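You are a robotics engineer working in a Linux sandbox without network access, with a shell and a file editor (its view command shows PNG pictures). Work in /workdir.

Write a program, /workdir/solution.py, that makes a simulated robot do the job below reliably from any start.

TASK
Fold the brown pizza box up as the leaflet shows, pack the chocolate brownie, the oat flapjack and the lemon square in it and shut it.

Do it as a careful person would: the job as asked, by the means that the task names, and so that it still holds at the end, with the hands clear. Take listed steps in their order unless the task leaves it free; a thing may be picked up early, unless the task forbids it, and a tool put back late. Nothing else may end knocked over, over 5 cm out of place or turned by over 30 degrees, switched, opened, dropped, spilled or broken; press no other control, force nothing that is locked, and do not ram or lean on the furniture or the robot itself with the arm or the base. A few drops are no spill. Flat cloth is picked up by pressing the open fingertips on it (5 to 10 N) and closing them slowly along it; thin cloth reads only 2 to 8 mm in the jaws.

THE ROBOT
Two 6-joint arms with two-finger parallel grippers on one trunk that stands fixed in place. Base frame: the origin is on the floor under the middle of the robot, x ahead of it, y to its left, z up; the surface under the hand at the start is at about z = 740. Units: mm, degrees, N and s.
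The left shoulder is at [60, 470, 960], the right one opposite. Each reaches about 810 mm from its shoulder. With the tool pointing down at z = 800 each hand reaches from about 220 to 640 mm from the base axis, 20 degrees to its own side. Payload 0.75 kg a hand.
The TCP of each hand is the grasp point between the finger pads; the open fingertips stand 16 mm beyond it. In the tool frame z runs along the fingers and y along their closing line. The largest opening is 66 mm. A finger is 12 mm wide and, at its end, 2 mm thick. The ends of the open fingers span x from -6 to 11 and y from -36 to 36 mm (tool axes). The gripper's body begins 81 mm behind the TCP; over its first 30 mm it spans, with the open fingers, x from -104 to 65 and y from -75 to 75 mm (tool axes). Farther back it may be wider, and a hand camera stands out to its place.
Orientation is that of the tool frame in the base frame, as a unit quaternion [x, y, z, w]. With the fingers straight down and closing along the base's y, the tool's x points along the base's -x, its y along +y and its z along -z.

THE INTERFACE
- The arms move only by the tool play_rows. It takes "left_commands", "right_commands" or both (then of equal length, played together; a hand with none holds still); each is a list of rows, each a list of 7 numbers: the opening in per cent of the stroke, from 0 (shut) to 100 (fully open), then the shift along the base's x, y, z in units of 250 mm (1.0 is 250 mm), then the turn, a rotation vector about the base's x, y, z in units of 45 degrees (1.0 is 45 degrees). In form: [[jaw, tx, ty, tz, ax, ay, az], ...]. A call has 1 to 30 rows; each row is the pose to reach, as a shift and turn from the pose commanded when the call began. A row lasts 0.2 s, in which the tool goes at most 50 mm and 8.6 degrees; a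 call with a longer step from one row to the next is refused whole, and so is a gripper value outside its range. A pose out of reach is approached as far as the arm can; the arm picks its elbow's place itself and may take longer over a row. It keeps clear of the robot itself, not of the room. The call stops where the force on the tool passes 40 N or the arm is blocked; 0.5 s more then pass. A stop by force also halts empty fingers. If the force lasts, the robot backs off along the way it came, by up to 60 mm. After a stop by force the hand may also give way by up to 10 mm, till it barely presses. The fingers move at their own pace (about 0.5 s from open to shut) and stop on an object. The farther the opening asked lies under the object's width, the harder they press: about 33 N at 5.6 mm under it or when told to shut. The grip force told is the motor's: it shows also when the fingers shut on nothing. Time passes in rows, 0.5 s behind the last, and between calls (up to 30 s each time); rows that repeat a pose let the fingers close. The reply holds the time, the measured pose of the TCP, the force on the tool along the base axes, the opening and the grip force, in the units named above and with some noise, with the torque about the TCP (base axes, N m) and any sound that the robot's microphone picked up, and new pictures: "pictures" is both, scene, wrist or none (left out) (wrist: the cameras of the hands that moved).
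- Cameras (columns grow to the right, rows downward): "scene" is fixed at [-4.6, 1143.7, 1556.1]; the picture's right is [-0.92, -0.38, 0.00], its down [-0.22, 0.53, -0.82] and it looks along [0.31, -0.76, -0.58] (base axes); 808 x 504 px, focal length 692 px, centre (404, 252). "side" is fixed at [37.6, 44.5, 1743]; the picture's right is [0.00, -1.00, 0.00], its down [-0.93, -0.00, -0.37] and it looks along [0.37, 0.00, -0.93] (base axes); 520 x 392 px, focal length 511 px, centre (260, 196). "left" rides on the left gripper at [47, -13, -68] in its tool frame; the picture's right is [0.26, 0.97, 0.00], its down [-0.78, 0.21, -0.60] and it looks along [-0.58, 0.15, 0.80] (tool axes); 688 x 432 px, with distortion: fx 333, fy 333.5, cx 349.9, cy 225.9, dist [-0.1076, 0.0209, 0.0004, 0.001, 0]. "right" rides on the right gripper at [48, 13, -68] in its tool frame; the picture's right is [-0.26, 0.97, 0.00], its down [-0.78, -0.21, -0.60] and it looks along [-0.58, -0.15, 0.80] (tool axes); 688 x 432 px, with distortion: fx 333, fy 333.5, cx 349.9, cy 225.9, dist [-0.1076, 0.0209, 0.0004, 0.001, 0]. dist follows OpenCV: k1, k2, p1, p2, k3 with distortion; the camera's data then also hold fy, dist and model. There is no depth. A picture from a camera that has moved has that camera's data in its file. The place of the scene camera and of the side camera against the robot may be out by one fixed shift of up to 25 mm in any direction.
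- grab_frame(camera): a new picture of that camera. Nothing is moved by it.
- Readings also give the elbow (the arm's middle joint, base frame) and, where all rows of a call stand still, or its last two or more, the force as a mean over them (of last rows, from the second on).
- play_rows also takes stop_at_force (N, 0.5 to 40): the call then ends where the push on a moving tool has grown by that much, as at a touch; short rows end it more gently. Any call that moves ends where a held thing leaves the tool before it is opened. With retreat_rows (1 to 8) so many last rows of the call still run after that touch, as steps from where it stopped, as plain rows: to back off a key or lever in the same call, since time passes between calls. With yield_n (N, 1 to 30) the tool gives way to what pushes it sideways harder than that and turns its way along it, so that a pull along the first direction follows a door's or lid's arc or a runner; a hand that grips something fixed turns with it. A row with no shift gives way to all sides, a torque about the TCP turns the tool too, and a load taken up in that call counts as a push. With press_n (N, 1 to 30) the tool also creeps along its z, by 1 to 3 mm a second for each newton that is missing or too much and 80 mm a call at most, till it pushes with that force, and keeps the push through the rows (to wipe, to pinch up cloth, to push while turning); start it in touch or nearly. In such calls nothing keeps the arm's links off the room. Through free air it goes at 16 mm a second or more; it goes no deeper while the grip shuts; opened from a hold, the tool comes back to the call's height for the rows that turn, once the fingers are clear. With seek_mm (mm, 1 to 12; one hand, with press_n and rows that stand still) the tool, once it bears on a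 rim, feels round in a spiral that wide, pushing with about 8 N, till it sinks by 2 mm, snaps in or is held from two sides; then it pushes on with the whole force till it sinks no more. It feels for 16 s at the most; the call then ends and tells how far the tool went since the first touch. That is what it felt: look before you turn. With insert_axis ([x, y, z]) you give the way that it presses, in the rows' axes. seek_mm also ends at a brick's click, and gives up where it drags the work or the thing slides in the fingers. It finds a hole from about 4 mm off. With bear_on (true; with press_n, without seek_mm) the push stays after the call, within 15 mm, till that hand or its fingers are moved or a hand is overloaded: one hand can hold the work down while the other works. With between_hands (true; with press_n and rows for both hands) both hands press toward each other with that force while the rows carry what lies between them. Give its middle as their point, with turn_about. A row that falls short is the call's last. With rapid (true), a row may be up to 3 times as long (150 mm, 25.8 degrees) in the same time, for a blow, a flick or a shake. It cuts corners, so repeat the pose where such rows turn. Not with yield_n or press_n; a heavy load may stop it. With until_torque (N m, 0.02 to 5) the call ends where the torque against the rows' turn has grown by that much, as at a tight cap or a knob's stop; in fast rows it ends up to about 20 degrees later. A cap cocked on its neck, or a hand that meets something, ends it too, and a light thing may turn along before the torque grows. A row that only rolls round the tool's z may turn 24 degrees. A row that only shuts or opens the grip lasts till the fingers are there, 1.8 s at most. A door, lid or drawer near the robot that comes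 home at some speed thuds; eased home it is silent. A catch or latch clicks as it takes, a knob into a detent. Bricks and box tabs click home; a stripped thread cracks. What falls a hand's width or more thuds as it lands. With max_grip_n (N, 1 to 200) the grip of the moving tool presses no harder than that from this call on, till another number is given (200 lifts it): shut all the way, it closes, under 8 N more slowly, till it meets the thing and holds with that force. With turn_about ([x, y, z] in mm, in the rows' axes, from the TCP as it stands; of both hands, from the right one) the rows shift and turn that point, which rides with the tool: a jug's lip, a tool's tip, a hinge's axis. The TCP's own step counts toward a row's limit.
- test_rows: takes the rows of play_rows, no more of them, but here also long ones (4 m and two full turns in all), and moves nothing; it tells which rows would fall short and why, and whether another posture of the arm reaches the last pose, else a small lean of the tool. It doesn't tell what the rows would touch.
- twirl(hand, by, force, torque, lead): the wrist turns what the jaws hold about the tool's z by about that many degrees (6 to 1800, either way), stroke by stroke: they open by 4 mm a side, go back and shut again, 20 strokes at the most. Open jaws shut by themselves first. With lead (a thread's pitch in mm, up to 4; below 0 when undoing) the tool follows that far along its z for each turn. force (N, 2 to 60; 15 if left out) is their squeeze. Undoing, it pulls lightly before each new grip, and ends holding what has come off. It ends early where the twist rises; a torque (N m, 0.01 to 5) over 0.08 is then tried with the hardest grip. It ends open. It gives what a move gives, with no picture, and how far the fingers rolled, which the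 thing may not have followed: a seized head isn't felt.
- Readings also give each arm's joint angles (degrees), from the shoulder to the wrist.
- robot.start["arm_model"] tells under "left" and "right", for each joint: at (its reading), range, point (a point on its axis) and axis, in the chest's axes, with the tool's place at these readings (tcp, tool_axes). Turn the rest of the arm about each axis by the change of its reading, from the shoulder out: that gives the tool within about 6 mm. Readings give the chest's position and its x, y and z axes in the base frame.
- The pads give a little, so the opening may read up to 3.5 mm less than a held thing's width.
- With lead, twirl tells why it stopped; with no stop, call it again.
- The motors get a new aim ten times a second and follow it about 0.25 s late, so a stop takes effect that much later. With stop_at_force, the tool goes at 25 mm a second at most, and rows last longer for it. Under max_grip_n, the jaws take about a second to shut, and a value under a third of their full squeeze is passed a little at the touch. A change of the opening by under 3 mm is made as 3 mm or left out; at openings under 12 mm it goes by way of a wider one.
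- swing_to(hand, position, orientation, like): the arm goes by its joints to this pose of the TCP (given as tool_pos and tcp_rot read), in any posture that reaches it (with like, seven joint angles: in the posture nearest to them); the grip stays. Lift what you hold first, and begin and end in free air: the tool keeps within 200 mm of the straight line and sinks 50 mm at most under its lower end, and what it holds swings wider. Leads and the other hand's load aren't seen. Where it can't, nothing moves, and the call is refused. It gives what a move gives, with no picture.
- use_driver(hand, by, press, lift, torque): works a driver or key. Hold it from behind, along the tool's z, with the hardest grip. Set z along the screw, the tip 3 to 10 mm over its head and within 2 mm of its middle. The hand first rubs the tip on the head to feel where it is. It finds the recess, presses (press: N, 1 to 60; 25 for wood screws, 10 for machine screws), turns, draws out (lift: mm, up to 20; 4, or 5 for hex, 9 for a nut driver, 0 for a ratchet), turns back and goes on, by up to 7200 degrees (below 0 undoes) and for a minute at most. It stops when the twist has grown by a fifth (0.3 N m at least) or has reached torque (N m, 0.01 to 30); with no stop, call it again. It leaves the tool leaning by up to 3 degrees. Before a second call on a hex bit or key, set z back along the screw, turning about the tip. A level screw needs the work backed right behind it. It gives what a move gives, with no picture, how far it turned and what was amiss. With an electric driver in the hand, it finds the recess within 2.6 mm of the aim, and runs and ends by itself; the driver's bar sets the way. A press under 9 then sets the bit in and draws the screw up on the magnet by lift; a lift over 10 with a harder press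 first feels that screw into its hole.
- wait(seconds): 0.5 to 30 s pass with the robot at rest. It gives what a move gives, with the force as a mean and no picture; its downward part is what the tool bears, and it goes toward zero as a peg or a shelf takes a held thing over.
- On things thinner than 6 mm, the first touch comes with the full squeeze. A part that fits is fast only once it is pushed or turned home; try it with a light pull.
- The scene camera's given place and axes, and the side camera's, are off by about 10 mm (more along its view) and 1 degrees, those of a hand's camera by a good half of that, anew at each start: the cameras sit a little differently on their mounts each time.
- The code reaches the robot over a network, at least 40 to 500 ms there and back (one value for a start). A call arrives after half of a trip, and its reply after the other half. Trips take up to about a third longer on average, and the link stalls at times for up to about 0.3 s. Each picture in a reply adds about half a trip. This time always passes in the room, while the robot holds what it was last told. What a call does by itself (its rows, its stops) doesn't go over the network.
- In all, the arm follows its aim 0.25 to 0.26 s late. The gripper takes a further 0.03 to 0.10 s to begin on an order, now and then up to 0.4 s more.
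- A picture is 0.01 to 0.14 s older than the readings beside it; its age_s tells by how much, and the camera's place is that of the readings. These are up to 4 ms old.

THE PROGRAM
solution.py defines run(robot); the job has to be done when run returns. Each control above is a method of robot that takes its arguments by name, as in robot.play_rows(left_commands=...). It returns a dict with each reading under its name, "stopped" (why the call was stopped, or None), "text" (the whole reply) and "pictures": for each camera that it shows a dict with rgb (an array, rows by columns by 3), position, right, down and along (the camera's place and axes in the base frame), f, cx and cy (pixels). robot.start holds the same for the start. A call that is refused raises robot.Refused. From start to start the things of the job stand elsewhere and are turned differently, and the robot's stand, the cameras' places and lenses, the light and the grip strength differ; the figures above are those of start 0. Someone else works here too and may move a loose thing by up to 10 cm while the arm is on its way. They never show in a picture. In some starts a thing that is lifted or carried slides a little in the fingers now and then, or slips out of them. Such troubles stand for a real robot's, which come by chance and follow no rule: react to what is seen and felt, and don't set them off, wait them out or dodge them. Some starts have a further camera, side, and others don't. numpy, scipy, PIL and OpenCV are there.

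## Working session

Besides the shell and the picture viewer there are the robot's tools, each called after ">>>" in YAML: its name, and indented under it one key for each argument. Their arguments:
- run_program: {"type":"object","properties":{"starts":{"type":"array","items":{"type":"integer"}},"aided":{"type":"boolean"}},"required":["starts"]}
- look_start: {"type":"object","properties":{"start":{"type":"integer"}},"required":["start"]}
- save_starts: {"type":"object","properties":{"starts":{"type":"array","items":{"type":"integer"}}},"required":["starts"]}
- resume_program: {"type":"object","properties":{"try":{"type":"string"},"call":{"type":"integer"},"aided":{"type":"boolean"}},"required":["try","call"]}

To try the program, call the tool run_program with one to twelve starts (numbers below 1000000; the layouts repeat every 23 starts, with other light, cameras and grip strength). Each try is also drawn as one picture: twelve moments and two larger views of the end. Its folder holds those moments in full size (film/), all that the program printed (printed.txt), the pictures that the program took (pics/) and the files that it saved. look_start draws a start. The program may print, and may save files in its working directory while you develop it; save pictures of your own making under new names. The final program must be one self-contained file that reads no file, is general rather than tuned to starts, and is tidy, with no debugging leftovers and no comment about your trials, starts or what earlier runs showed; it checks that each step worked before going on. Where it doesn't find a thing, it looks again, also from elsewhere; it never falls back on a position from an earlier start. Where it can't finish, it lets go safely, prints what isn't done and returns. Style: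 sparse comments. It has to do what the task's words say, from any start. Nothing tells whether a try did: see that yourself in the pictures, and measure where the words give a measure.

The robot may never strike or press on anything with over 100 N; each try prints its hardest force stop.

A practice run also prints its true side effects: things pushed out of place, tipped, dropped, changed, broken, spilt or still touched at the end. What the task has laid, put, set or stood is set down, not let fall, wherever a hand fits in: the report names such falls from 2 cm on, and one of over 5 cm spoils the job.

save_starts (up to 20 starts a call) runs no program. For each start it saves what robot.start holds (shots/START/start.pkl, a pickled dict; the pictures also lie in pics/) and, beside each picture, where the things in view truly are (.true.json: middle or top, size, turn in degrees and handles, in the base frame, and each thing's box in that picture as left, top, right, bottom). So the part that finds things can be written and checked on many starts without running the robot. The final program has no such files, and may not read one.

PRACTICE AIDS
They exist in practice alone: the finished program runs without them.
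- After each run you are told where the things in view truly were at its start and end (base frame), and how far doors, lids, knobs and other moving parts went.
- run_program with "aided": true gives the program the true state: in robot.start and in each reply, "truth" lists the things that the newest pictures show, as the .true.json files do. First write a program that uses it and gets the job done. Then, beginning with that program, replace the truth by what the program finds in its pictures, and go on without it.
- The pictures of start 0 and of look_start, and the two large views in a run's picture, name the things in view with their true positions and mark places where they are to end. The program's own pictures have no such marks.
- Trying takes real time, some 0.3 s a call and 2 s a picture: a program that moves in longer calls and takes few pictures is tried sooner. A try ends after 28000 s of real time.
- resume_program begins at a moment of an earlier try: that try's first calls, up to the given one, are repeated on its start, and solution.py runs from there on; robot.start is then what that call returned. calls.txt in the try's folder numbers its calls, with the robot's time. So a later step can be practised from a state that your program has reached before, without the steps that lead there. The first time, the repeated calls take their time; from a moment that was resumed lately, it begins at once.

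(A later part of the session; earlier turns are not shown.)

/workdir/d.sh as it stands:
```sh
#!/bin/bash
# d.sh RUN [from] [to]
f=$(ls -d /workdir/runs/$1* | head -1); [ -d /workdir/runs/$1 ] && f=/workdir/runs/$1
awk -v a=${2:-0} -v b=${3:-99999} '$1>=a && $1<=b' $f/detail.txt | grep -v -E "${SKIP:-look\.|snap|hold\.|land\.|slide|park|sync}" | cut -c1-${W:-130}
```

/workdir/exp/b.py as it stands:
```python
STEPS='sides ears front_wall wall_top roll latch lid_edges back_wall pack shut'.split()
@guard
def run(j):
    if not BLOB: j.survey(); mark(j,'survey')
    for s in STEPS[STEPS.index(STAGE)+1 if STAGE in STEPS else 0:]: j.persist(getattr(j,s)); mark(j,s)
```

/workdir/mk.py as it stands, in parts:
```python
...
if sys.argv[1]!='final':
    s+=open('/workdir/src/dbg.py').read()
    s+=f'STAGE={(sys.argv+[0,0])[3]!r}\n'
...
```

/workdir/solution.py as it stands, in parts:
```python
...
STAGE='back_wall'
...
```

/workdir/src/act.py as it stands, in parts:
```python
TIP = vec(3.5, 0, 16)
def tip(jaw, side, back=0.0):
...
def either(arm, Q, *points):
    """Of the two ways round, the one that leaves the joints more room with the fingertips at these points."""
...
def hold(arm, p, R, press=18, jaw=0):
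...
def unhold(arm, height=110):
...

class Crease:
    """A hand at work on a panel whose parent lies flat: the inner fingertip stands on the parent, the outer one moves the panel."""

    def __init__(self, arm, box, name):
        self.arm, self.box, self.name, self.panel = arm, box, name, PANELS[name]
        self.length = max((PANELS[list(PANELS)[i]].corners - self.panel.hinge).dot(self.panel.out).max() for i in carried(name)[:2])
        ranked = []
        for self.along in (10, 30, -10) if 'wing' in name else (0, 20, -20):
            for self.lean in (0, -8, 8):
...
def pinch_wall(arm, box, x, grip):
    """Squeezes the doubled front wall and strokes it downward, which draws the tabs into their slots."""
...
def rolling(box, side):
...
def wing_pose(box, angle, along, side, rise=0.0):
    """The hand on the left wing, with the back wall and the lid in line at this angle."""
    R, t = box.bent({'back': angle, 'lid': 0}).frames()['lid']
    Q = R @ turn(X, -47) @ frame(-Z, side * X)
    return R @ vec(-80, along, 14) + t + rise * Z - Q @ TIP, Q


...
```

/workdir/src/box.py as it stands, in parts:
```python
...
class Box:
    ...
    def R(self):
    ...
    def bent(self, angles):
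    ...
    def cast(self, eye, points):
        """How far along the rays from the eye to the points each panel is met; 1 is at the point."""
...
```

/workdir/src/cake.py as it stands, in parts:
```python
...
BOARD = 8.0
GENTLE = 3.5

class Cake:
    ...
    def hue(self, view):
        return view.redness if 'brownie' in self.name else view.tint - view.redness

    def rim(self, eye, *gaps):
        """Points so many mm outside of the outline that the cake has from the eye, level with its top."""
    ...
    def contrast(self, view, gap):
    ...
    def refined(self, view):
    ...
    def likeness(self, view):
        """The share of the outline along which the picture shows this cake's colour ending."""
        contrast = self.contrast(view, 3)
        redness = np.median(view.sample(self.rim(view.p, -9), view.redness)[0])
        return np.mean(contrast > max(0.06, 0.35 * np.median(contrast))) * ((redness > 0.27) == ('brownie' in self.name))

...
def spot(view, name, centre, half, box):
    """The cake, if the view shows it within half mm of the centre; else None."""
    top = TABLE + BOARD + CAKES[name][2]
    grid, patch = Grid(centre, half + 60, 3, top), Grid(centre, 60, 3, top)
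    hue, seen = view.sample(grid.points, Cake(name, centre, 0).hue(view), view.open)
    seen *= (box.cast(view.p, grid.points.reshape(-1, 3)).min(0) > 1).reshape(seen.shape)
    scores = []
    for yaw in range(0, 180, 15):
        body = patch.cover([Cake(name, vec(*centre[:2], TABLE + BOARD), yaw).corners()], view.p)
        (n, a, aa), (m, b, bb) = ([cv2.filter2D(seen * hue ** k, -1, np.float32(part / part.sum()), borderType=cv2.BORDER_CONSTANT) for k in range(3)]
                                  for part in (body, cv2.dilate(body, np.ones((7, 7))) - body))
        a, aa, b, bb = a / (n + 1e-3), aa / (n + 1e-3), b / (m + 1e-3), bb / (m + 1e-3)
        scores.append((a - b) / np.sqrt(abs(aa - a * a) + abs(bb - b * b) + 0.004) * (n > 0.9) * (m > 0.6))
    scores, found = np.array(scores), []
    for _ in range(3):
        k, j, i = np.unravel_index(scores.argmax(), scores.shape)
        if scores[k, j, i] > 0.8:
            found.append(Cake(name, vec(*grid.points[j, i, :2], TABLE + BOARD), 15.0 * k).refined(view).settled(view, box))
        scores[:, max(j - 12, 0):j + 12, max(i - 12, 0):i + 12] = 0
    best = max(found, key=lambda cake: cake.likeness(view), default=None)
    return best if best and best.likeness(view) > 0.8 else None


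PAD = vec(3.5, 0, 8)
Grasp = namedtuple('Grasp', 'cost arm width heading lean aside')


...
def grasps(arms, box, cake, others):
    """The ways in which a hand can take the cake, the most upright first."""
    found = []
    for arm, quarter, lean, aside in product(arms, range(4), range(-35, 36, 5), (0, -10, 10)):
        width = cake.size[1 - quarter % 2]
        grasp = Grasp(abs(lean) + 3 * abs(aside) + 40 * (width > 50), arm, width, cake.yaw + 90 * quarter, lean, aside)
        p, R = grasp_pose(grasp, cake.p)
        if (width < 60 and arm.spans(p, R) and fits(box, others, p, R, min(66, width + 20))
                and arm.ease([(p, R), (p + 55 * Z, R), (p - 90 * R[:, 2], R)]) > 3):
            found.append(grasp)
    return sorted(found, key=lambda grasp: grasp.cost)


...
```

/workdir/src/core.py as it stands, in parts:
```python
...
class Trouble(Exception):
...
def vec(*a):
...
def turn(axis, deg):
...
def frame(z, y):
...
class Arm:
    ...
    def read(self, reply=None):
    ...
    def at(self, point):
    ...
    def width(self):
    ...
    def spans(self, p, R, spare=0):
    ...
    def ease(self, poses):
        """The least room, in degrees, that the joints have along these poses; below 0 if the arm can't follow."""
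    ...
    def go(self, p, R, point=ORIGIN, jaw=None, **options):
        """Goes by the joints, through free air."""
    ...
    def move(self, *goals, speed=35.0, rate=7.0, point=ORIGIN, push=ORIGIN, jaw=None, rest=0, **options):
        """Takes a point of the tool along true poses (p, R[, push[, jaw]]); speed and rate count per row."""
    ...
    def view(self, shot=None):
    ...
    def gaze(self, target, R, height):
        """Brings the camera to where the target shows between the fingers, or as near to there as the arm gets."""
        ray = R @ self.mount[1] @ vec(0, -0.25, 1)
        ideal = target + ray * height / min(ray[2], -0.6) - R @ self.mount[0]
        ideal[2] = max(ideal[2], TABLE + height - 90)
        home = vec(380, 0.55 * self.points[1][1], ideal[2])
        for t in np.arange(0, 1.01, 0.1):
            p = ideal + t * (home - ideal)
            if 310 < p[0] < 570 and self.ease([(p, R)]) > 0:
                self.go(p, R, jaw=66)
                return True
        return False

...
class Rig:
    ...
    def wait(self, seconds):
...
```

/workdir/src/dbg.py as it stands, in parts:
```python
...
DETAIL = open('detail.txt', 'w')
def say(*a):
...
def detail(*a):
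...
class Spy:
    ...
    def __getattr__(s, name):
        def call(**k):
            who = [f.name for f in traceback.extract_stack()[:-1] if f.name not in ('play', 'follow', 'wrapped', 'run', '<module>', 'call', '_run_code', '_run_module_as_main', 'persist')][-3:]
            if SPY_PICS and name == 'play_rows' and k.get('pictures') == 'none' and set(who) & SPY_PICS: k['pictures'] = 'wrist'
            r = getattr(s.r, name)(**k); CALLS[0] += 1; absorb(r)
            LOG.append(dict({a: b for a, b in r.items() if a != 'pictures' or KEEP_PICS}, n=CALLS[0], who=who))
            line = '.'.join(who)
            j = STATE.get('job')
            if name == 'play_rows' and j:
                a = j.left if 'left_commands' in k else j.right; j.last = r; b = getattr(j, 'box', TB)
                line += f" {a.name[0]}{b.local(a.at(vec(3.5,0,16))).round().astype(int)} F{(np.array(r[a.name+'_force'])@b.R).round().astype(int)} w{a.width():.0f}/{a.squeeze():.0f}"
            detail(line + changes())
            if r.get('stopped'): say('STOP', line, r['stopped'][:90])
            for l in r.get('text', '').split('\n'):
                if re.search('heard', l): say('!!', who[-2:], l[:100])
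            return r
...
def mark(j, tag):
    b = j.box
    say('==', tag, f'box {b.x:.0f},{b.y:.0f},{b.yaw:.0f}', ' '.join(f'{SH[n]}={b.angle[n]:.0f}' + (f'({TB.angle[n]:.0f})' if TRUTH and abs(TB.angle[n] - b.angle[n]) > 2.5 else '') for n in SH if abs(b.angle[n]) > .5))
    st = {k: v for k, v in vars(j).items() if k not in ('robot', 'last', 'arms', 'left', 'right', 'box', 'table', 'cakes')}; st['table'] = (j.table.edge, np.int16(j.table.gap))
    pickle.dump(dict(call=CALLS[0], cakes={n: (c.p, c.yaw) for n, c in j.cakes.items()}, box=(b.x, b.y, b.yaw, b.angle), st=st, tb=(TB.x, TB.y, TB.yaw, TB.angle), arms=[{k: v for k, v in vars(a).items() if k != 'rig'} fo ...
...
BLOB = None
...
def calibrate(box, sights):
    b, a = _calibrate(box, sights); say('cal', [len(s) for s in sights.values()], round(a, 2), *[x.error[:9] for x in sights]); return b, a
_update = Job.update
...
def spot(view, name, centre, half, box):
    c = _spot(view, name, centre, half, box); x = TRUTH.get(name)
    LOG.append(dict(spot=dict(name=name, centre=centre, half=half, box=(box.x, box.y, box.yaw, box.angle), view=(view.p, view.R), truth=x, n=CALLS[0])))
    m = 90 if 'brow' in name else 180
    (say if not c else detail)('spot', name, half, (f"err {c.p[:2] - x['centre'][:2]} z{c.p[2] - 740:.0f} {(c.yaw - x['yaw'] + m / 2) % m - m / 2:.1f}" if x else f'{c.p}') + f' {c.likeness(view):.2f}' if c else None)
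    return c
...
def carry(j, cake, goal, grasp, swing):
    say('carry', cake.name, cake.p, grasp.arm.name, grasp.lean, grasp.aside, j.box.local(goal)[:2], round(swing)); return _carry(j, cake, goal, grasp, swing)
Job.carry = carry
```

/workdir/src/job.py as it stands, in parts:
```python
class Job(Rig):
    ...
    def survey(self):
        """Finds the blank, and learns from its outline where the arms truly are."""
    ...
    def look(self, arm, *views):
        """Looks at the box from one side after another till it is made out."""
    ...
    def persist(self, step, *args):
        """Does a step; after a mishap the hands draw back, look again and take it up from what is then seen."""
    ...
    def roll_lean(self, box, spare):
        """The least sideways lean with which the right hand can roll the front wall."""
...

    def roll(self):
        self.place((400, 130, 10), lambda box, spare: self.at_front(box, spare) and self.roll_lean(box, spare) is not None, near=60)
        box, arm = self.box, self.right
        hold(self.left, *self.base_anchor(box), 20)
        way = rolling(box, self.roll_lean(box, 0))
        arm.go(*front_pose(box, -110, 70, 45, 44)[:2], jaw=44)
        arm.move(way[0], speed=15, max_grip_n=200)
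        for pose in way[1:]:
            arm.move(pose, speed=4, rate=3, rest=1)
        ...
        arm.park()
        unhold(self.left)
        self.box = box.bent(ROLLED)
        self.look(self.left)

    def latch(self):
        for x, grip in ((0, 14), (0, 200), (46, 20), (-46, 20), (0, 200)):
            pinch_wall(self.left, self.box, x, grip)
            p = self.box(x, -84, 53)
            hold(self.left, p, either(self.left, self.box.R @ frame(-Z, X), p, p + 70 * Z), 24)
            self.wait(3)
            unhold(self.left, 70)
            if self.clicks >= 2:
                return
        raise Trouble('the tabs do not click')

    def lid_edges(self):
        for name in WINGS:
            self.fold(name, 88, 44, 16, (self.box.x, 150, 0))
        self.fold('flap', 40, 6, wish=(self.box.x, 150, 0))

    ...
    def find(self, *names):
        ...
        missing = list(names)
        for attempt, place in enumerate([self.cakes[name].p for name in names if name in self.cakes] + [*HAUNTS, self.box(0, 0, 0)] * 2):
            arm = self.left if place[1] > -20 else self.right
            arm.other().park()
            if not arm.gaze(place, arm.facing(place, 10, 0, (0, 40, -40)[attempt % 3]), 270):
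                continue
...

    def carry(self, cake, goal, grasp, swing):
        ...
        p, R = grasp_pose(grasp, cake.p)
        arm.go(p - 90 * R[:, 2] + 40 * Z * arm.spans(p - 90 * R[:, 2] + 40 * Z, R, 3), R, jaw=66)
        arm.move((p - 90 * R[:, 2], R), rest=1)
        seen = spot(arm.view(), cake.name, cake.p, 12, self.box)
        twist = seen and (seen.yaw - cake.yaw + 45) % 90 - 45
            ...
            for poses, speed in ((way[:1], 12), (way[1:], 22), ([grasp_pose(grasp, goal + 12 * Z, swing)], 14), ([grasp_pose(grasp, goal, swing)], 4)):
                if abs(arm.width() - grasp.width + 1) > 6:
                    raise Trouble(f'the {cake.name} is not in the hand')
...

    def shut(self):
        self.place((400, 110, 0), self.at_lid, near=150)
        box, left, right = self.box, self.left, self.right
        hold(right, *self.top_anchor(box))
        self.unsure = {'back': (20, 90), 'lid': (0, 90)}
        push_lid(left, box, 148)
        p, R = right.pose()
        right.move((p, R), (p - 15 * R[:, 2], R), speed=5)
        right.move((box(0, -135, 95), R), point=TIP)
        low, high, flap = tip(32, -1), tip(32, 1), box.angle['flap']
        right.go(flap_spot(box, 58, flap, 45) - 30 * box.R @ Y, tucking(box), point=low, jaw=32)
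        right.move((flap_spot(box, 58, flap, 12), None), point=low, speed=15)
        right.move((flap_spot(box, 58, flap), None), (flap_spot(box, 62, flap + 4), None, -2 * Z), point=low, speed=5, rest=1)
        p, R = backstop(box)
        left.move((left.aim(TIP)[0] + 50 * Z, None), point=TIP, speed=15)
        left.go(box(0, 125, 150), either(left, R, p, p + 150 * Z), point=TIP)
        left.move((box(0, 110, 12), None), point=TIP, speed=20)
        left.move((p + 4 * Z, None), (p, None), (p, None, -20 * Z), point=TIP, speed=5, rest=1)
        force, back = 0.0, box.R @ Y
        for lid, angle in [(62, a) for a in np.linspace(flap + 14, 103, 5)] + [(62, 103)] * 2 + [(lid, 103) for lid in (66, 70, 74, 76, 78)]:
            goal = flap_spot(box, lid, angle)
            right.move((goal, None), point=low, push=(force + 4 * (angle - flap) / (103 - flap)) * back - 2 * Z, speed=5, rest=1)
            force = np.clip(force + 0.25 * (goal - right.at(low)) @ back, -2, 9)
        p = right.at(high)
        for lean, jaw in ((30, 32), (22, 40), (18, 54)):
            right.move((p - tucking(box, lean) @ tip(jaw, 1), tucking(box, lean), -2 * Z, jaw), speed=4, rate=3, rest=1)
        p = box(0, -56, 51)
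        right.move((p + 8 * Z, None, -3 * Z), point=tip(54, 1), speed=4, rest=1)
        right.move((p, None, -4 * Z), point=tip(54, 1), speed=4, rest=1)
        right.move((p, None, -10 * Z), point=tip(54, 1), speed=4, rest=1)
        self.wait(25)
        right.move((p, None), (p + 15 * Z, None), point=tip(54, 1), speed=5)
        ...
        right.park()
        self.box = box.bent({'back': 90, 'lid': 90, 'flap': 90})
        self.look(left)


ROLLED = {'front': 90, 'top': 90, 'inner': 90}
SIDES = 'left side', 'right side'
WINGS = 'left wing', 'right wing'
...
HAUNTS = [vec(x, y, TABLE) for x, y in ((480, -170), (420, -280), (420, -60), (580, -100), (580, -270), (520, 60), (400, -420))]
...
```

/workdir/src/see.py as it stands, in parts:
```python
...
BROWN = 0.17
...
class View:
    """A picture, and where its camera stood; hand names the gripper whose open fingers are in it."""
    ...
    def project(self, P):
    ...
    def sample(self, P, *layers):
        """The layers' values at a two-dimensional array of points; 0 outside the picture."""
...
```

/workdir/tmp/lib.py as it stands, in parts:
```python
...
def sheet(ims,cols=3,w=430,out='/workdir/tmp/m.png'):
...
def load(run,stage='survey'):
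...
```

>>> resume_program:
  try: "087_start16"
  call: 656
  aided: true

```text
start 16: the program ran to its end; ended at 3004 s after 454 calls; force stops 0; side effects: none; picture: runs/089_start16/film.png
truly, at the start (base frame, mm): brown pizza box middle [361.0, 100.0, 741.0], turned -25.0 degrees; chocolate brownie middle [534.0, -275.0, 758.0], turned -6.0 degrees; brown pizza box inside top [362.0, 102.0, 743.0], turned -25.0 degrees; oat flapjack middle [551.0, -197.0, 757.0], turned -16.0 degrees; lemon square middle [568.0, -118.0, 757.0], turned -9.0 degrees; brown pizza box front wall middle [313.0, -2.0, 741.0], turned to -0.0 degrees (shut 90.0, open 0.0); brown pizza box wall top middle [301.0, -27.0, 741.0], turned to -0.0 degrees (shut 90.0, open 0.0); brown pizza box right side middle [459.0, 54.0, 741.0], turned to 0.0 degrees (shut 90.0, open 0.0); brown pizza box left side middle [263.0, 147.0, 741.0], turned to 0.0 degrees (shut 90.0, open 0.0); brown pizza box inner wall middle [290.0, -51.0, 741.0], turned to 0.0 degrees (shut 90.0, open 0.0); brown pizza box right front ear middle [410.0, -49.0, 741.0], turned to -0.0 degrees (shut 90.0, open 0.0); brown pizza box left front ear middle [214.0, 43.0, 741.0], turned to -0.0 degrees (shut 90.0, open 0.0); brown pizza box back wall middle [409.0, 203.0, 741.0], turned to -0.0 degrees (shut 90.0, open 0.0); brown pizza box right back ear middle [507.0, 156.0, 741.0], turned to 0.0 degrees (shut 90.0, open 0.0); brown pizza box left back ear middle [311.0, 248.0, 741.0], turned to 0.0 degrees (shut 90.0, open 0.0); brown pizza box lid middle [455.0, 301.0, 741.0], turned to 0.0 degrees (shut 90.0, open 0.0)
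truly, at the end (base frame, mm): brown pizza box middle [369.0, -4.0, 741.0], turned 0.0 degrees; chocolate brownie middle [329.0, -41.0, 753.0], turned 135.0 degrees; brown pizza box inside top [369.0, -3.0, 743.0], turned 0.0 degrees; oat flapjack middle [551.0, -197.0, 757.0], turned -16.0 degrees; lemon square middle [568.0, -118.0, 757.0], turned -9.0 degrees; brown pizza box lid flap middle [368.0, 246.0, 900.0], turned to 62.8 degrees (shut 90.0, open 0.0); brown pizza box lid middle [369.0, 186.0, 827.0], turned to -0.4 degrees (shut 90.0, open 0.0); brown pizza box left lid wing middle [289.0, 176.0, 843.0], turned to 89.7 degrees (shut 90.0, open 0.0); brown pizza box right lid wing middle [446.0, 177.0, 843.0], turned to 95.2 degrees (shut 90.0, open 0.0); brown pizza box back wall middle [369.0, 103.0, 757.0], turned to 40.3 degrees (shut 90.0, open 0.0); brown pizza box left back ear middle [312.0, 81.0, 766.0], turned to 90.3 degrees (shut 90.0, open 0.0); brown pizza box right back ear middle [426.0, 82.0, 766.0], turned to 90.0 degrees (shut 90.0, open 0.0); brown pizza box left side middle [285.0, -5.0, 766.0], turned to 89.6 degrees (shut 90.0, open 0.0); brown pizza box right side middle [454.0, -4.0, 766.0], turned to 89.3 degrees (shut 90.0, open 0.0); brown pizza box wall top middle [370.0, -90.0, 789.0], turned to 91.1 degrees (shut 90.0, open 0.0); brown pizza box inner wall middle [370.0, -87.0, 766.0], turned to 88.0 degrees (shut 90.0, open 0.0)
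truly, parts that move: brown pizza box front wall turns from 90 (shut) to 0 (open) degrees: -0 at the start, -0 to 89.4 on the way, 89.4 at the end; brown pizza box wall top turns from 90 (shut) to 0 (open) degrees: -0 at the start, -0 to 91.1 on the way, 91.1 at the end; brown pizza box right side turns from 90 (shut) to 0 (open) degrees: 0 at the start, 0 to 89.3 on the way, 89.3 at the end; brown pizza box left side turns from 90 (shut) to 0 (open) degrees: 0 at the start, 0 to 89.6 on the way, 89.6 at the end; brown pizza box inner wall turns from 90 (shut) to 0 (open) degrees: 0 at the start, 0 to 88 on the way, 88 at the end; brown pizza box right front ear turns from 90 (shut) to 0 (open) degrees: -0 at the start, -0 to 89.6 on the way, 89.6 at the end; brown pizza box left front ear turns from 90 (shut) to 0 (open) degrees: -0 at the start, -0 to 89.6 on the way, 89.6 at the end; brown pizza box back wall turns from 90 (shut) to 0 (open) degrees: -0 at the start, -0 to 40.9 on the way, 40.3 at the end
olate brownie 170 None
885 spot chocolate brownie 170 None
888 spot chocolate brownie 170 None
891 spot chocolate brownie 170 None
894 spot chocolate brownie 170 None
897 spot chocolate brownie 170 None
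900 spot chocolate brownie 170 None
903 spot chocolate brownie 170 None
906 spot chocolate brownie 170 None
909 spot chocolate brownie 170 None
912 spot chocolate brownie 170 None
915 spot chocolate brownie 170 None
919 spot chocolate brownie 170 None
922 spot chocolate brownie 170 None
925 spot chocolate brownie 170 None
928 spot chocolate brownie 170 None
931 spot chocolate brownie 170 None
the chocolate brownie is not found; trying again
937 see2 True 372,-1,0 
940 spot chocolate brownie 170 None
940 spot oat flapjack 170 None
940 spot lemon square 170 None
943 spot chocolate brownie 170 None
943 spot lemon square 170 None
949 spot chocolate brownie 170 None
954 spot chocolate brownie 170 None
958 spot chocolate brownie 170 None
961 spot chocolate brownie 170 None
964 spot chocolate brownie 170 None
967 spot chocolate brownie 170 None
970 spot chocolate brownie 170 None
974 spot chocolate brownie 170 None
982 spot chocolate brownie 170 None
985 spot chocolate brownie 170 None
988 spot chocolate brownie 170 None
991 spot chocolate brownie 170 None
994 spot chocolate brownie 170 None
997 spot chocolate brownie 170 None
1000 spot chocolate brownie 170 None
1003 spot chocolate brownie 170 None
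1008 spot chocolate brownie 12 None
1010 spot chocolate brownie 12 None
1017 carry oat flapjack [ 552.8 -194.7  748. ] right 0 0 [-16.5  38.1] 31
1021 spot oat flapjack 12 None
1026 see2 True 372,-1,0 
1031 carry oat flapjack [ 552.9 -194.5  748. ] right 0 0 [-16.5  38.1] 31
1035 spot oat flapjack 12 None
1040 see2 True 372,-1,0 
1045 carry oat flapjack [ 553.  -194.4  748. ] right 0 0 [-16.5  38.1] 31
1049 spot oat flapjack 12 None
1054 see2 True 372,-1,0 
1059 carry oat flapjack [ 553.  -194.3  748. ] right 0 0 [-16.5  38.1] 31
1063 spot oat flapjack 12 None
1068 see2 True 372,-1,0 
1073 carry oat flapjack [ 553.  -194.5  748. ] right 0 0 [-16.5  38.1] 31
1077 spot oat flapjack 12 None
1082 see2 True 372,-1,0 LW=85(90)
1087 carry oat flapjack [ 553.  -194.3  748. ] right 0 0 [-16.5  38.1] 31
1091 spot oat flapjack 12 None
1096 see2 True 372,-1,0 LW=85(90)
1101 carry oat flapjack [ 552.9 -194.4  748. ] right 0 0 [-16.5  38.1] 31
1105 spot oat flapjack 12 None
1110 see2 True 372,-1,1 LW=85(90)
1110 TROUBLE the oat flapjack does not get into the box ['persist', 'pack']
```

```bash
cd /workdir; SKIP='look\.|snap|hold\.|land\.|slide|park|sync|gaze|see|shut' ./d.sh 089 657 820 | cut -c1-135
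```

```text
659 spot chocolate brownie 170 None
659 spot oat flapjack 170 err [3.  3.8] z8 0.5 1.00
659 spot lemon square 170 err [1.9 3.7] z8 0.6 1.00
661 spot oat flapjack 12 err [1.7 2.4] z8 0.2 1.00
663 spot lemon square 12 err [1.8 1.7] z8 0.1 1.00
666 spot chocolate brownie 170 err [6.  4.2] z8 0.6 0.83
668 spot chocolate brownie 12 err [2.7 1.9] z8 0.5 1.00
681 spot chocolate brownie 170 err [3.8 2.3] z8 0.4 0.81
683 spot chocolate brownie 12 err [2.3 1.9] z8 0.4 1.00
683 carry chocolate brownie [ 536.3 -273.1  748. ] right 5 0 [-39.5 -35.5] 140
685 carry.carry.go r[ 159 -282  140] F[-8 -4  0] w66/0
686 carry.carry.move r[ 160 -281  102] F[2 1 3] w66/0
687 spot chocolate brownie 12 err [3.4 2.6] z8 0.4 1.00
688 carry.carry.move r[ 162 -275   42] F[3 0 3] w66/0
689 carry.carry.move r[ 158 -274    9] F[-8 -3  3] w66/0
690 carry.carry.grip r[ 159 -272    8] F[-4  0  3] w41/4 brow[ 532 -275  758]-6
691 carry.carry.move r[ 160 -274   36] F[ 3  1 -6] w41/3 brow[ 533 -276  785]-6
692 carry.carry.move r[ -8 -76  63] F[-7 -9  0] w41/3 brow[ -6 -75  70]111t1
693 carry.carry.move r[-42 -36  63] F[ -6 -10   0] w41/3 brow[-40 -36  70]134
694 carry.carry.move r[-42 -35  19] F[1 2 3] w41/3 brow[-40 -36  26]135
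695 carry.carry.move r[-42 -36   6] F[2 2 3] w41/4 brow[-40 -36  13]135
696 carry.carry.grip r[-42 -36   6] F[0 0 4] w58/0
697 carry.carry.move r[-41 -37  34] F[ 0  0 -6] w58/0 T 369,-4,0 brow[-40 -37  13]135
698 carry.carry.move r[-38 -34 109] F[ 0  0 -5] w58/0
706 spot chocolate brownie 170 None
709 spot chocolate brownie 170 None
712 spot chocolate brownie 170 None
715 spot chocolate brownie 170 None
718 spot chocolate brownie 170 None
721 spot chocolate brownie 170 None
724 spot chocolate brownie 170 None
727 spot chocolate brownie 170 None
730 spot chocolate brownie 170 err [3.5 2.8] z3 -0.9 0.81
732 spot chocolate brownie 12 None
734 spot chocolate brownie 12 None
736 spot chocolate brownie 12 err [2.6 2.9] z3 0.3 1.00
739 spot oat flapjack 170 err [3.1 3.3] z8 0.5 1.00
741 spot oat flapjack 12 err [2.1 2.7] z8 0.3 1.00
741 carry oat flapjack [ 553.1 -194.3  748. ] right 0 0 [-16.5  38.1] 31
743 carry.carry.go r[ 179 -196  140] F[-14  -7  -2] w66/0
744 carry.carry.move r[ 179 -195  101] F[1 0 2] w66/0
745 spot oat flapjack 12 None
753 spot oat flapjack 170 err [3.2 3.3] z8 0.4 1.00
755 spot oat flapjack 12 err [2.1 2.3] z8 0.2 1.00
755 carry oat flapjack [ 553.1 -194.7  748. ] right 0 0 [-16.5  38.1] 31
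757 carry.carry.go r[ 179 -196  140] F[-14  -8  -2] w66/0
758 carry.carry.move r[ 178 -196   99] F[-6 -3  1] w66/0
759 spot oat flapjack 12 None
767 spot oat flapjack 170 err [2.8 3.2] z8 0.0 1.00
769 spot oat flapjack 12 err [2.1 2.8] z8 0.3 1.00
769 carry oat flapjack [ 553.1 -194.2  748. ] right 0 0 [-16.5  38.1] 31
771 carry.carry.go r[ 179 -196  140] F[-14  -8  -2] w66/0
772 carry.carry.move r[ 179 -196  101] F[2 1 3] w66/0
773 spot oat flapjack 12 None
781 spot oat flapjack 170 err [3.  2.6] z8 -0.0 1.00
783 spot oat flapjack 12 err [1.8 2.6] z8 0.2 1.00
783 carry oat flapjack [ 552.8 -194.4  748. ] right 0 0 [-16.5  38.1] 31
785 carry.carry.go r[ 178 -195  140] F[-13  -8  -2] w66/0
786 carry.carry.move r[ 179 -195  101] F[0 0 3] w66/0
787 spot oat flapjack 12 None
795 spot oat flapjack 170 err [3.4 3. ] z8 0.5 1.00
797 spot oat flapjack 12 err [2.2 2.2] z8 0.3 1.00
797 carry oat flapjack [ 553.2 -194.8  748. ] right 0 0 [-16.5  38.1] 31
799 carry.carry.go r[ 178 -196  140] F[-14  -7  -2] w66/0
800 carry.carry.move r[ 179 -195  101] F[2 1 4] w66/0
801 spot oat flapjack 12 None
809 spot oat flapjack 170 err [2.9 3.1] z8 0.2 1.00
811 spot oat flapjack 12 err [2.  2.5] z8 0.1 1.00
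811 carry oat flapjack [ 553.  -194.5  748. ] right 0 0 [-16.5  38.1] 31
813 carry.carry.go r[ 178 -195  140] F[-15  -8  -2] w66/0
814 carry.carry.move r[ 179 -194  101] F[2 1 3] w66/0
815 spot oat flapjack 12 None
```

```bash
cd /workdir/tmp; cat > sp.py <<'E'
from lib import *
def spots(run):
    L=pickle.load(open(glob.glob(f'/workdir/runs/{run}*/log.pkl')[0],'rb')); pic=None
    for r in L:
        if 'spot' in r: u=r['spot']; yield u,View(pic[1],*u['view'],pic[0])
        elif 'snap' in (r.get('who') or []) and r.get('pictures'): pic=list(r['pictures'].items())[0]
def true(u):
    x=u['truth']; return Cake(u['name'],vec(*x['centre'][:2],x['foot_top_z'][0]),x['yaw'])
if __name__=='__main__':
    ims=[]
    for u,v in spots(sys.argv[1]):
        if str(u['n']) in sys.argv[2:]:
            c=true(u).refined(v); im=np.ascontiguousarray(v.rgb[...,::-1].astype(np.uint8))
            for (a,b),k in zip(v.project(c.rim(v.p,0))[0],c.contrast(v,3)): cv2.circle(im,(int(a),int(b)),2,(0,255,0) if k>.08 else (0,0,255),-1)
            print(u['n'],u['name'],c.p-true(u).p,c.likeness(v),np.median(c.contrast(v,3)),np.median(v.sample(c.rim(v.p,-9),v.redness)[0])); ims.append(im)
    sheet(ims,3,440)
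E
python3 sp.py 089 681 706 709 730 732 745
```

```text
681 chocolate brownie [3.8  2.34 0.  ] 0.8333333333333334 0.25331703 0.4261906
706 chocolate brownie [0. 0. 0.] 0.0 0.0 0.046603158
709 chocolate brownie [0. 0. 0.] 0.0 0.0 0.0
730 chocolate brownie [3.41 2.87 0.  ] 0.8125 0.14087886 0.40124452
732 chocolate brownie [2.94 2.8  0.  ] 0.7916666666666666 0.14307031 0.39932156
745 oat flapjack [3.47 2.13 0.  ] 0.0 0.5030483 0.2815492
```

View /workdir/tmp/m.png

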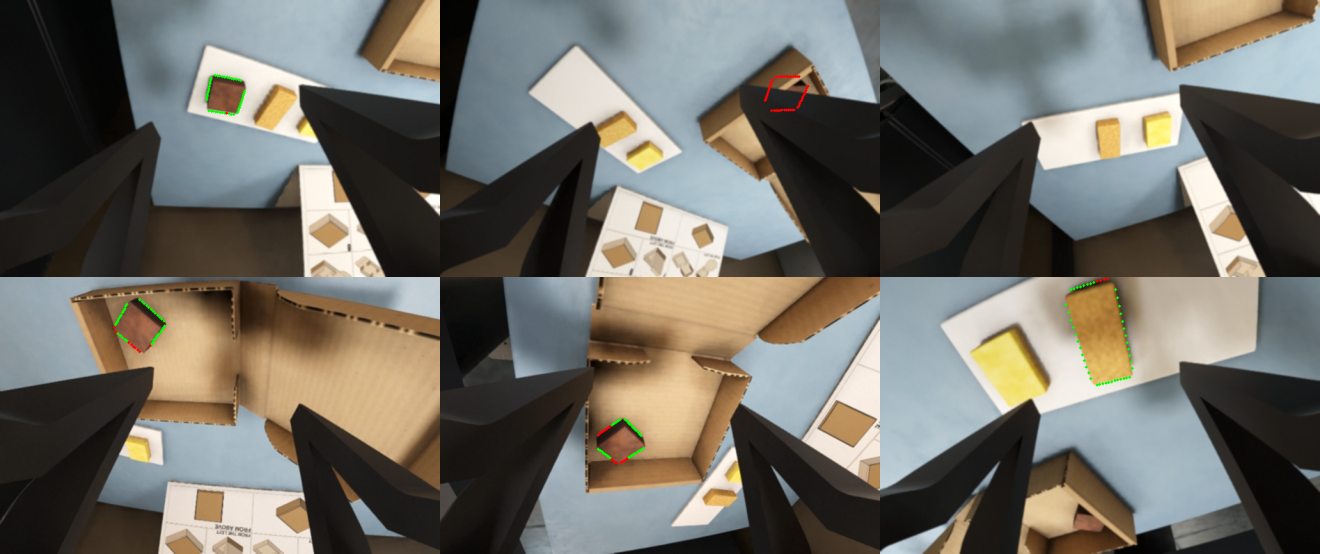

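```bash
cd /workdir; python3 - <<'E'
s=open('src/cake.py').read()
s=s.replace("return view.redness if 'brownie' in self.name else","return view.redness - 0.25 * view.light if 'brownie' in self.name else")
s=s.replace("""        redness = np.median(view.sample(self.rim(view.p, -9), view.redness)[0])
""","""        redness, tint = map(np.median, view.sample(self.rim(view.p, -9), view.redness, view.tint))
""").replace("((redness > 0.27) == ('brownie' in self.name))","(tint > BROWN) * ((redness > 0.44 * tint) == ('brownie' in self.name))")
s=s.replace("max(0.06, 0.35 * np.median(contrast))","max(0.05, 0.3 * np.median(contrast))")
open('src/cake.py','w').write(s)
s=open('src/core.py').read()
s=s.replace("""            p = ideal + t * (home - ideal)
            if 310 < p[0] < 570 and self.ease([(p, R)]) > 0:""","""            p = ideal + t * (home - ideal)
            p[0] = np.clip(p[0], 310, 570)
            if self.ease([(p, R)]) > 0:""")
open('src/core.py','w').write(s)
j=open('src/job.py').read()
j=j.replace("""        arm.go(p - 90 * R[:, 2] + 40 * Z * arm.spans(p - 90 * R[:, 2] + 40 * Z, R, 3), R, jaw=66)
        arm.move((p - 90 * R[:, 2], R), rest=1)
""","""        arm.go(p + R @ HOVER, R, jaw=66)
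        arm.move((p + R @ HOVER, R), rest=1)
""")
open('src/job.py','w').write(j)
s=open('src/cake.py').read()
s=s.replace("(p - 90 * R[:, 2], R)]) > 3","(p + R @ HOVER, R)]) > 3").replace("PAD = vec(3.5, 0, 8)\n","PAD = vec(3.5, 0, 8)\nHOVER = vec(14, 0, -105)\n")
open('src/cake.py','w').write(s)
E
cd tmp; cat > sp2.py <<'E'
from sp import *
for u,v in spots(sys.argv[1]):
    if not u['truth'] or not int(sys.argv[2])<=u['n']<=int(sys.argv[3]): continue
    T=true(u); box=Box(*u['box']); P=T.rim(v.p,0); vis=(v.sample(P,v.open)[0][0]>.99)&(box.cast(v.p,P[0]).min(0)>1)
    c=spot(v,u['name'],u['centre'],u['half'],box); near=abs(T.p-u['centre'])[:2].max()<u['half']+20
    if c and np.linalg.norm(c.p-T.p)>7: print(u['n'],u['name'],'FALSE',c.p-T.p,c.likeness(v))
    elif not c and vis.mean()>.85 and near: print(u['n'],u['name'],'missed',vis.mean(),T.refined(v).likeness(v))
    elif c: print(u['name'][-6:-3],'%.2f'%c.likeness(v),end='; ')
E
python3 sp2.py 089 0 760;  python3 sp2.py 089 900 1022
```

```text
apj 1.00; squ 1.00; apj 1.00; squ 1.00; row 1.00; row 1.00; row 1.00; row 1.00; row 1.00; row 0.81; row 0.83; row 0.90; row 1.00; apj 1.00; apj 1.00; apj 0.92; apj 1.00; apj 1.00; apj 0.92; 909 chocolate brownie missed 0.8958333333333334 0.7916666666666666
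row 0.90; apj 1.00; apj 1.00; squ 1.00; squ 1.00; row 0.88; row 0.88; row 1.00; row 0.81; row 0.83; row 0.90; row 1.00; apj 1.00; apj 1.00; apj 0.94; 
```

```bash
cd /workdir; python3 - <<'E'
s=open('src/cake.py').read()
s=s.replace("best.likeness(view) > 0.8 else","best.likeness(view) > (0.68 if 'brownie' in name else 0.8) else")
open('src/cake.py','w').write(s)
j=open('src/job.py').read()
j=j.replace("""        p = box(0, -56, 51)
        right.move((p + 8 * Z, None, -3 * Z), point=tip(54, 1), speed=4, rest=1)
        right.move((p, None, -4 * Z), point=tip(54, 1), speed=4, rest=1)
        right.move((p, None, -10 * Z), point=tip(54, 1), speed=4, rest=1)
""","""        p = box(0, -56, 53)
        for press in range(1, 14, 2):
            right.move((p, None, -press * Z), point=tip(54, 1), speed=3, rest=1)
            if right.at(tip(54, 1))[2] < p[2] + 1:
                break
""")
open('src/job.py','w').write(j)
E
python3 mk.py b 087_start16 back_wall
```

```text
/workdir/runs/087_start16/state_back_wall.pkl call 656
```

>>> resume_program:
  try: "087_start16"
  call: 656
  aided: true

```text
start 16: the program ran to its end; ended at 2403 s after 221 calls; force stops 0; side effects: none; picture: runs/090_start16/film.png
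truly, at the start (base frame, mm): brown pizza box middle [361.0, 100.0, 741.0], turned -25.0 degrees; chocolate brownie middle [534.0, -275.0, 758.0], turned -6.0 degrees; brown pizza box inside top [362.0, 102.0, 743.0], turned -25.0 degrees; oat flapjack middle [551.0, -197.0, 757.0], turned -16.0 degrees; lemon square middle [568.0, -118.0, 757.0], turned -9.0 degrees; brown pizza box front wall middle [313.0, -2.0, 741.0], turned to -0.0 degrees (shut 90.0, open 0.0); brown pizza box wall top middle [301.0, -27.0, 741.0], turned to -0.0 degrees (shut 90.0, open 0.0); brown pizza box right side middle [459.0, 54.0, 741.0], turned to 0.0 degrees (shut 90.0, open 0.0); brown pizza box left side middle [263.0, 147.0, 741.0], turned to 0.0 degrees (shut 90.0, open 0.0); brown pizza box inner wall middle [290.0, -51.0, 741.0], turned to 0.0 degrees (shut 90.0, open 0.0); brown pizza box right front ear middle [410.0, -49.0, 741.0], turned to -0.0 degrees (shut 90.0, open 0.0); brown pizza box left front ear middle [214.0, 43.0, 741.0], turned to -0.0 degrees (shut 90.0, open 0.0); brown pizza box back wall middle [409.0, 203.0, 741.0], turned to -0.0 degrees (shut 90.0, open 0.0); brown pizza box right back ear middle [507.0, 156.0, 741.0], turned to 0.0 degrees (shut 90.0, open 0.0); brown pizza box left back ear middle [311.0, 248.0, 741.0], turned to 0.0 degrees (shut 90.0, open 0.0); brown pizza box lid middle [455.0, 301.0, 741.0], turned to 0.0 degrees (shut 90.0, open 0.0)
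truly, at the end (base frame, mm): brown pizza box middle [399.0, 101.0, 741.0], turned -1.0 degrees; chocolate brownie middle [357.0, 65.0, 753.0], turned 41.0 degrees; brown pizza box inside top [399.0, 102.0, 743.0], turned -1.0 degrees; oat flapjack middle [383.0, 135.0, 752.0], turned 10.0 degrees; lemon square middle [429.0, 56.0, 752.0], turned -13.0 degrees; brown pizza box left back ear middle [344.0, 187.0, 765.0], turned to 90.3 degrees (shut 90.0, open 0.0); brown pizza box left lid wing middle [320.0, 106.0, 769.0], turned to 89.7 degrees (shut 90.0, open 0.0); brown pizza box lid middle [399.0, 108.0, 788.0], turned to 93.6 degrees (shut 90.0, open 0.0); brown pizza box left side middle [315.0, 102.0, 766.0], turned to 90.1 degrees (shut 90.0, open 0.0); brown pizza box back wall middle [401.0, 191.0, 766.0], turned to 87.6 degrees (shut 90.0, open 0.0); brown pizza box right back ear middle [458.0, 186.0, 766.0], turned to 89.4 degrees (shut 90.0, open 0.0); brown pizza box wall top middle [398.0, 15.0, 789.0], turned to 91.5 degrees (shut 90.0, open 0.0); brown pizza box lid flap middle [398.0, 23.0, 767.0], turned to 86.1 degrees (shut 90.0, open 0.0); brown pizza box right lid wing middle [477.0, 104.0, 769.0], turned to 95.2 degrees (shut 90.0, open 0.0); brown pizza box inner wall middle [398.0, 19.0, 766.0], turned to 87.7 degrees (shut 90.0, open 0.0); brown pizza box front wall middle [398.0, 11.0, 766.0], turned to 89.4 degrees (shut 90.0, open 0.0)
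truly, parts that move: brown pizza box front wall turns from 90 (shut) to 0 (open) degrees: -0 at the start, -0 to 89.4 on the way, 89.4 at the end; brown pizza box wall top turns from 90 (shut) to 0 (open) degrees: -0 at the start, -0 to 91.5 on the way, 91.5 at the end; brown pizza box right side turns from 90 (shut) to 0 (open) degrees: 0 at the start, 0 to 89.4 on the way, 89.4 at the end; brown pizza box left side turns from 90 (shut) to 0 (open) degrees: 0 at the start, 0 to 90.1 on the way, 90.1 at the end; brown pizza box inner wall turns from 90 (shut) to 0 (open) degrees: 0 at the start, 0 to 88 on the way, 87.7 at the end; brown pizza box right front ear turns from 90 (shut) to 0 (open) degrees: -0 at the start, -0 to 89.6 on the way, 89.6 at the end; brown pizza box left front ear turns from 90 (shut) to 0 (open) degrees: -0 at the start, -0 to 89.6 on the way, 89.6 at the end; brown pizza box back wall turns from 90 (shut) to 0 (open) degrees: -0 at the start, -0 to 90.5 on the way, 87.6 at the end
659 spot chocolate brownie 170 None
678 see2 True 373,-1,0 
683 carry chocolate brownie [ 536.4 -273.   748. ] right 10 0 [-39.5 -35.5] 50
702 see2 True 373,-1,0 
705 spot chocolate brownie 170 None
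708 spot chocolate brownie 170 None
711 spot chocolate brownie 170 None
714 spot chocolate brownie 170 None
717 spot chocolate brownie 170 None
720 spot chocolate brownie 170 None
723 spot chocolate brownie 170 None
726 spot chocolate brownie 170 None
736 carry oat flapjack [ 553.  -194.6  748. ] right 0 0 [-16.5  38.1] 30
756 see2 True 373,-1,0 
766 carry lemon square [ 569.9 -116.4  748. ] right -15 0 [ 37.6 -33.6] 1
785 see2 True 374,-1,0 
788 spot lemon square 170 None
791 spot lemon square 170 None
794 spot lemon square 170 None
797 spot lemon square 170 None
800 spot lemon square 170 None
803 spot lemon square 170 None
806 spot lemon square 170 None
809 spot lemon square 170 None
814 == pack box 374,-1,0 LS=89 RS=89 FW=88 WT=90 IW=90 BW=40 FL=62 LW=88 RW=94 LFE=91 RFE=88 LBE=89 RBE=92
824 see2 True 399,109,-1 
853 STOP shut.move r[ -3 -66  62] F[ 0 -2  2] w32/2 stopped in row 3 (right hand): the held thing left the tool; the commanded pose is now the
856 STOP shut.move r[ -1 -66  64] F[0 0 1] w32/2 stopped in row 1 (right hand): the held thing left the tool; the commanded pose is now the
875 see2 False 401,104,-1 BW=88(88) LID=90(94)
877 see3 True 402,104,-1 BW=87(88) LID=90(94)
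877 == shut box 402,104,-1 LS=89 RS=89 FW=89 WT=90 IW=90 BW=87 LID=90(94) FL=90(86) LW=89 RW=94 LFE=91 RFE=88 LBE=89 RBE=92(89)
```

```bash
cd /workdir; SKIP='look\.|snap|hold\.|land\.|slide|park|sync|gaze|see|shut|None' ./d.sh 090 690 900 | cut -c1-135 | head -70
```

```text
690 carry.carry.grip r[ 161 -270   11] F[1 0 5] w41/4 brow[ 534 -274  758]-6
691 carry.carry.move r[ 159 -271   37] F[ 0  0 -6] w41/3 brow[ 533 -274  783]-6t1
692 carry.carry.move r[-42 -36  64] F[ -8 -12   0] w41/3 brow[-40 -34  68]44t1
693 carry.carry.move r[-42 -36  19] F[1 1 2] w41/3 brow[-40 -34  24]45t1
694 carry.carry.move r[-42 -36   9] F[1 1 5] w41/4 brow[-40 -34  13]45
695 carry.carry.grip r[-42 -36   7] F[2 1 4] w58/0
696 carry.carry.move r[-42 -37  34] F[ 0  1 -6] w58/0
697 carry.carry.move r[-36 -30 108] F[ 0  1 -5] w58/0
729 spot chocolate brownie 170 err [3.5 2.7] z3 0.2 1.00
731 spot chocolate brownie 12 err [3.4 2. ] z3 0.2 1.00
734 spot oat flapjack 170 err [2.7 3. ] z8 0.4 1.00
736 spot oat flapjack 12 err [2.  2.4] z8 0.0 1.00
736 carry oat flapjack [ 553.  -194.6  748. ] right 0 0 [-16.5  38.1] 30
738 carry.carry.go r[ 192 -199  115] F[-15  -9  -1] w66/0
739 carry.carry.move r[ 192 -199  115] F[-13  -8   0] w66/0
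740 spot oat flapjack 12 err [3.2 1.9] z8 -0.1 1.00
741 carry.carry.move r[ 180 -194   41] F[2 1 3] w54/0
742 carry.carry.move r[ 180 -194   10] F[3 1 3] w54/0
743 carry.carry.grip r[ 179 -195    7] F[1 1 4] w30/4 flap[ 550 -199  757]-17
744 carry.carry.move r[ 178 -195   35] F[ 1  1 -6] w30/4 flap[ 550 -199  785]-17
745 carry.carry.move r[-18  38  63] F[ -9 -16   2] w30/4 flap[-18  38  71]14t1
746 carry.carry.move r[-18  39  17] F[1 2 3] w30/4 flap[-18  38  25]14
747 carry.carry.move r[-19  38   5] F[0 2 3] w30/4 flap[-18  38  13]14
748 carry.carry.grip r[-19  38   4] F[-3 -6  3] w46/0 flap[-18  38  12]14
749 carry.carry.move r[-18  38  33] F[ 0  1 -5] w46/0
750 carry.carry.move r[-18  37 108] F[ 1  1 -5] w46/0
759 spot oat flapjack 170 err [3.  2.2] z3 0.6 1.00
761 spot oat flapjack 12 err [2.9 2.3] z3 0.8 1.00
764 spot lemon square 170 err [2.3 2.9] z8 0.6 1.00
766 spot lemon square 12 err [1.9 1.6] z8 0.2 1.00
766 carry lemon square [ 569.9 -116.4  748. ] right -15 0 [ 37.6 -33.6] 1
768 carry.carry.go r[ 156 -107  110] F[1 2 4] w66/0
769 carry.carry.move r[ 155 -108  107] F[1 1 3] w66/0
770 spot lemon square 12 err [1.4 3.5] z8 -0.0 1.00
771 carry.carry.move r[ 188 -115   40] F[-13  -9   2] w59/0
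772 carry.carry.move r[ 197 -115   11] F[-13  -9   3] w59/0
773 carry.carry.grip r[ 199 -115   11] F[-2 -1  3] w34/6 squa[ 569 -118  757]-9
774 carry.carry.move r[ 196 -117   36] F[ 2  0 -6] w34/5 squa[ 566 -120  782]-10
775 carry.carry.move r[ 37 -33  62] F[ 9 13 -4] w34/5 squa[ 35 -32  66]-8
776 carry.carry.move r[ 36 -32  20] F[2 2 2] w34/6 squa[ 35 -32  24]-8
777 carry.carry.move r[ 36 -33   8] F[-2 -2  5] w34/6 squa[ 35 -33  13]-8
778 carry.carry.grip r[ 37 -34   7] F[0 0 3] w52/0 squa[ 35 -33  12]-8
779 carry.carry.move r[ 36 -34  35] F[ 0  1 -6] w52/0
780 carry.carry.move r[ 25 -32 107] F[ 1  0 -5] w52/0
812 spot lemon square 170 err [3.4 2.8] z3 1.1 1.00
814 spot lemon square 12 err [3.  2.6] z3 0.3 1.00
814 == pack box 374,-1,0 LS=89 RS=89 FW=88 WT=90 IW=90 BW=40 FL=62 LW=88 RW=94 LFE=91 RFE=88 LBE=89 RBE=92
```

```bash
cd /workdir; python3 - <<'E'
j=open('src/job.py').read()
j=j.replace("""        for attempt, place in enumerate([self.cakes[name].p for name in names if name in self.cakes] + [*HAUNTS, self.box(0, 0, 0)] * 2):
            arm = self.left if place[1] > -20 else self.right
""","""        known = [self.cakes[name].p for name in names if name in self.cakes]
        for attempt, place in enumerate(known * 2 + [*HAUNTS, self.box(0, 0, 0)] * 2):
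            arm = self.left if place[1] > min(self.box.y - 90, 0) else self.right
""")
j=j.replace("if abs(arm.width() - grasp.width + 1) > 6:","if abs(arm.width() - grasp.width + 3) > 7:")
j=j.replace("""    def roll(self):
        self.place(""","""    def double_wall(self):
        for _ in range(4):
            if self.box.angle['front'] < 76:
                self.roll()
            if self.box.angle['front'] >= 76 and self.latch():
                return
        raise Trouble('the front wall does not lock')

    def roll(self):
        self.place(""")
j=j.replace("""        self.box = box.bent(ROLLED)
        self.look(self.left)
""","""        self.box = box.bent({'front': 90, 'top': 75, 'inner': 100})
        self.look(self.left)
""")
j=j.replace("""        way = rolling(box, self.roll_lean(box, 0))
""","""        way, self.unsure = rolling(box, self.roll_lean(box, 0)), {'front': (30, 93), 'top': (36, 99), 'inner': (0, 120)}
""")
a=j.index("    def latch("); b=j.index("    def lid_edges(")
j=j[:a]+'''    def latch(self):
        for x, grip in ((0, 14), (0, 200), (46, 20), (-46, 20)):
            pinch_wall(self.left, self.box, x, grip)
            p = self.box(x, -84, 53)
            hold(self.left, p, either(self.left, self.box.R @ frame(-Z, X), p, p + 70 * Z), 24)
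            self.wait(3)
            unhold(self.left, 70)
            if self.clicks >= 2:
                break
        self.box, self.unsure = self.box.bent({'front': 90, 'top': 90, 'inner': 90}), {'front': (30, 93)}
        self.look(self.left)
        return self.clicks >= 2 and self.box.angle['front'] > 84

'''+j[b:]
j=j.replace("ROLLED = {'front': 90, 'top': 90, 'inner': 90}\n","")
j=j.replace("    def shut(self):\n","""    def shut(self):
        for _ in range(4):
            angle = self.box.angle['back'] + self.box.angle['lid']
            if angle > 174:
                return
            if angle > 162:
                self.press_lid()
            else:
                self.tuck_lid()
        raise Trouble('the lid does not stay shut')

    def press_lid(self):
        arm, p = self.left, self.box(0, -60, 52)
        self.unsure = {'back': (20, 90), 'lid': (0, 96)}
        arm.go(p + 90 * Z, either(arm, self.box.R @ frame(-Z, X), p, p + 90 * Z), point=TIP, jaw=0)
        arm.move((p + 45 * Z, None), point=TIP, speed=15)
        sink(arm, p, TIP)
        self.wait(30)
        unhold(arm)
        self.box = self.box.bent({'back': 88, 'lid': 90})
        self.look(arm)

    def tuck_lid(self):
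""")
j=j.replace("""        p = box(0, -56, 53)
        for press in range(1, 14, 2):
            right.move((p, None, -press * Z), point=tip(54, 1), speed=3, rest=1)
            if right.at(tip(54, 1))[2] < p[2] + 1:
                break
""","""        p = box(0, -56, 54)
        sink(right, p, tip(54, 1))
""").replace("{'back': (20, 90), 'lid': (0, 90)}","{'back': (20, 90), 'lid': (0, 96)}").replace("box.bent({'back': 90, 'lid': 90, 'flap': 90})","box.bent({'back': 88, 'lid': 90, 'flap': 90})")
open('src/job.py','w').write(j)
s=open('src/act.py').read()
s=s.replace("""class Crease:""",'''def sink(arm, p, point):
    """Presses harder and harder till this point of the tool is down at p."""
    for press in range(0, 15, 2):
        arm.move((p, None, -press * Z), point=point, speed=3, rest=1)
        if arm.at(point)[2] < p[2] + 1:
            break


class Crease:''')
s=s.replace("Q = R @ turn(X, -47) @ frame(-Z, side * X)\n    return R @ vec(-80, along, 14)","Q = R @ turn(Y, 7) @ turn(X, -47) @ frame(-Z, side * X)\n    return R @ vec(-78.5, along, 14)")
open('src/act.py','w').write(s)
s=open('src/cake.py').read()
s=s.replace("GENTLE = 3.5","GENTLE = 2.5")
open('src/cake.py','w').write(s)
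open('exp/b.py','w').write('''STEPS='sides ears front_wall wall_top double_wall lid_edges back_wall pack shut'.split()
VERBOSE[0]=0
@guard
def run(j):
    if not BLOB: j.survey(); mark(j,'survey')
    for s in STEPS[STEPS.index(STAGE)+1 if STAGE in STEPS else 0:]: j.persist(getattr(j,s)); mark(j,s)
''')
d=open('src/dbg.py').read()
d=d.replace("(say if not c else detail)('spot'","detail('spot'").replace("say('carry'","detail('carry'").replace("say('cal'","detail('cal'").replace("say('!!'","detail('!!'")
d=d.replace("    say('==', tag, f'box","    print(CALLS[0], tag, end='; ')\n    detail('==', tag, f'box")
d=d.replace("say('STOP', line","(detail if 'left the tool' in r['stopped'] else say)('STOP', line")
d+='''_print = print
def print(*a, **k):
    if a and 'again' in str(a[0]): _print(CALLS[0], *a, file=DETAIL); a = (CALLS[0],) + a
    _print(*a, **k)
'''
open('src/dbg.py','w').write(d)
E
python3 mk.py b
```

```text
(no output)
```

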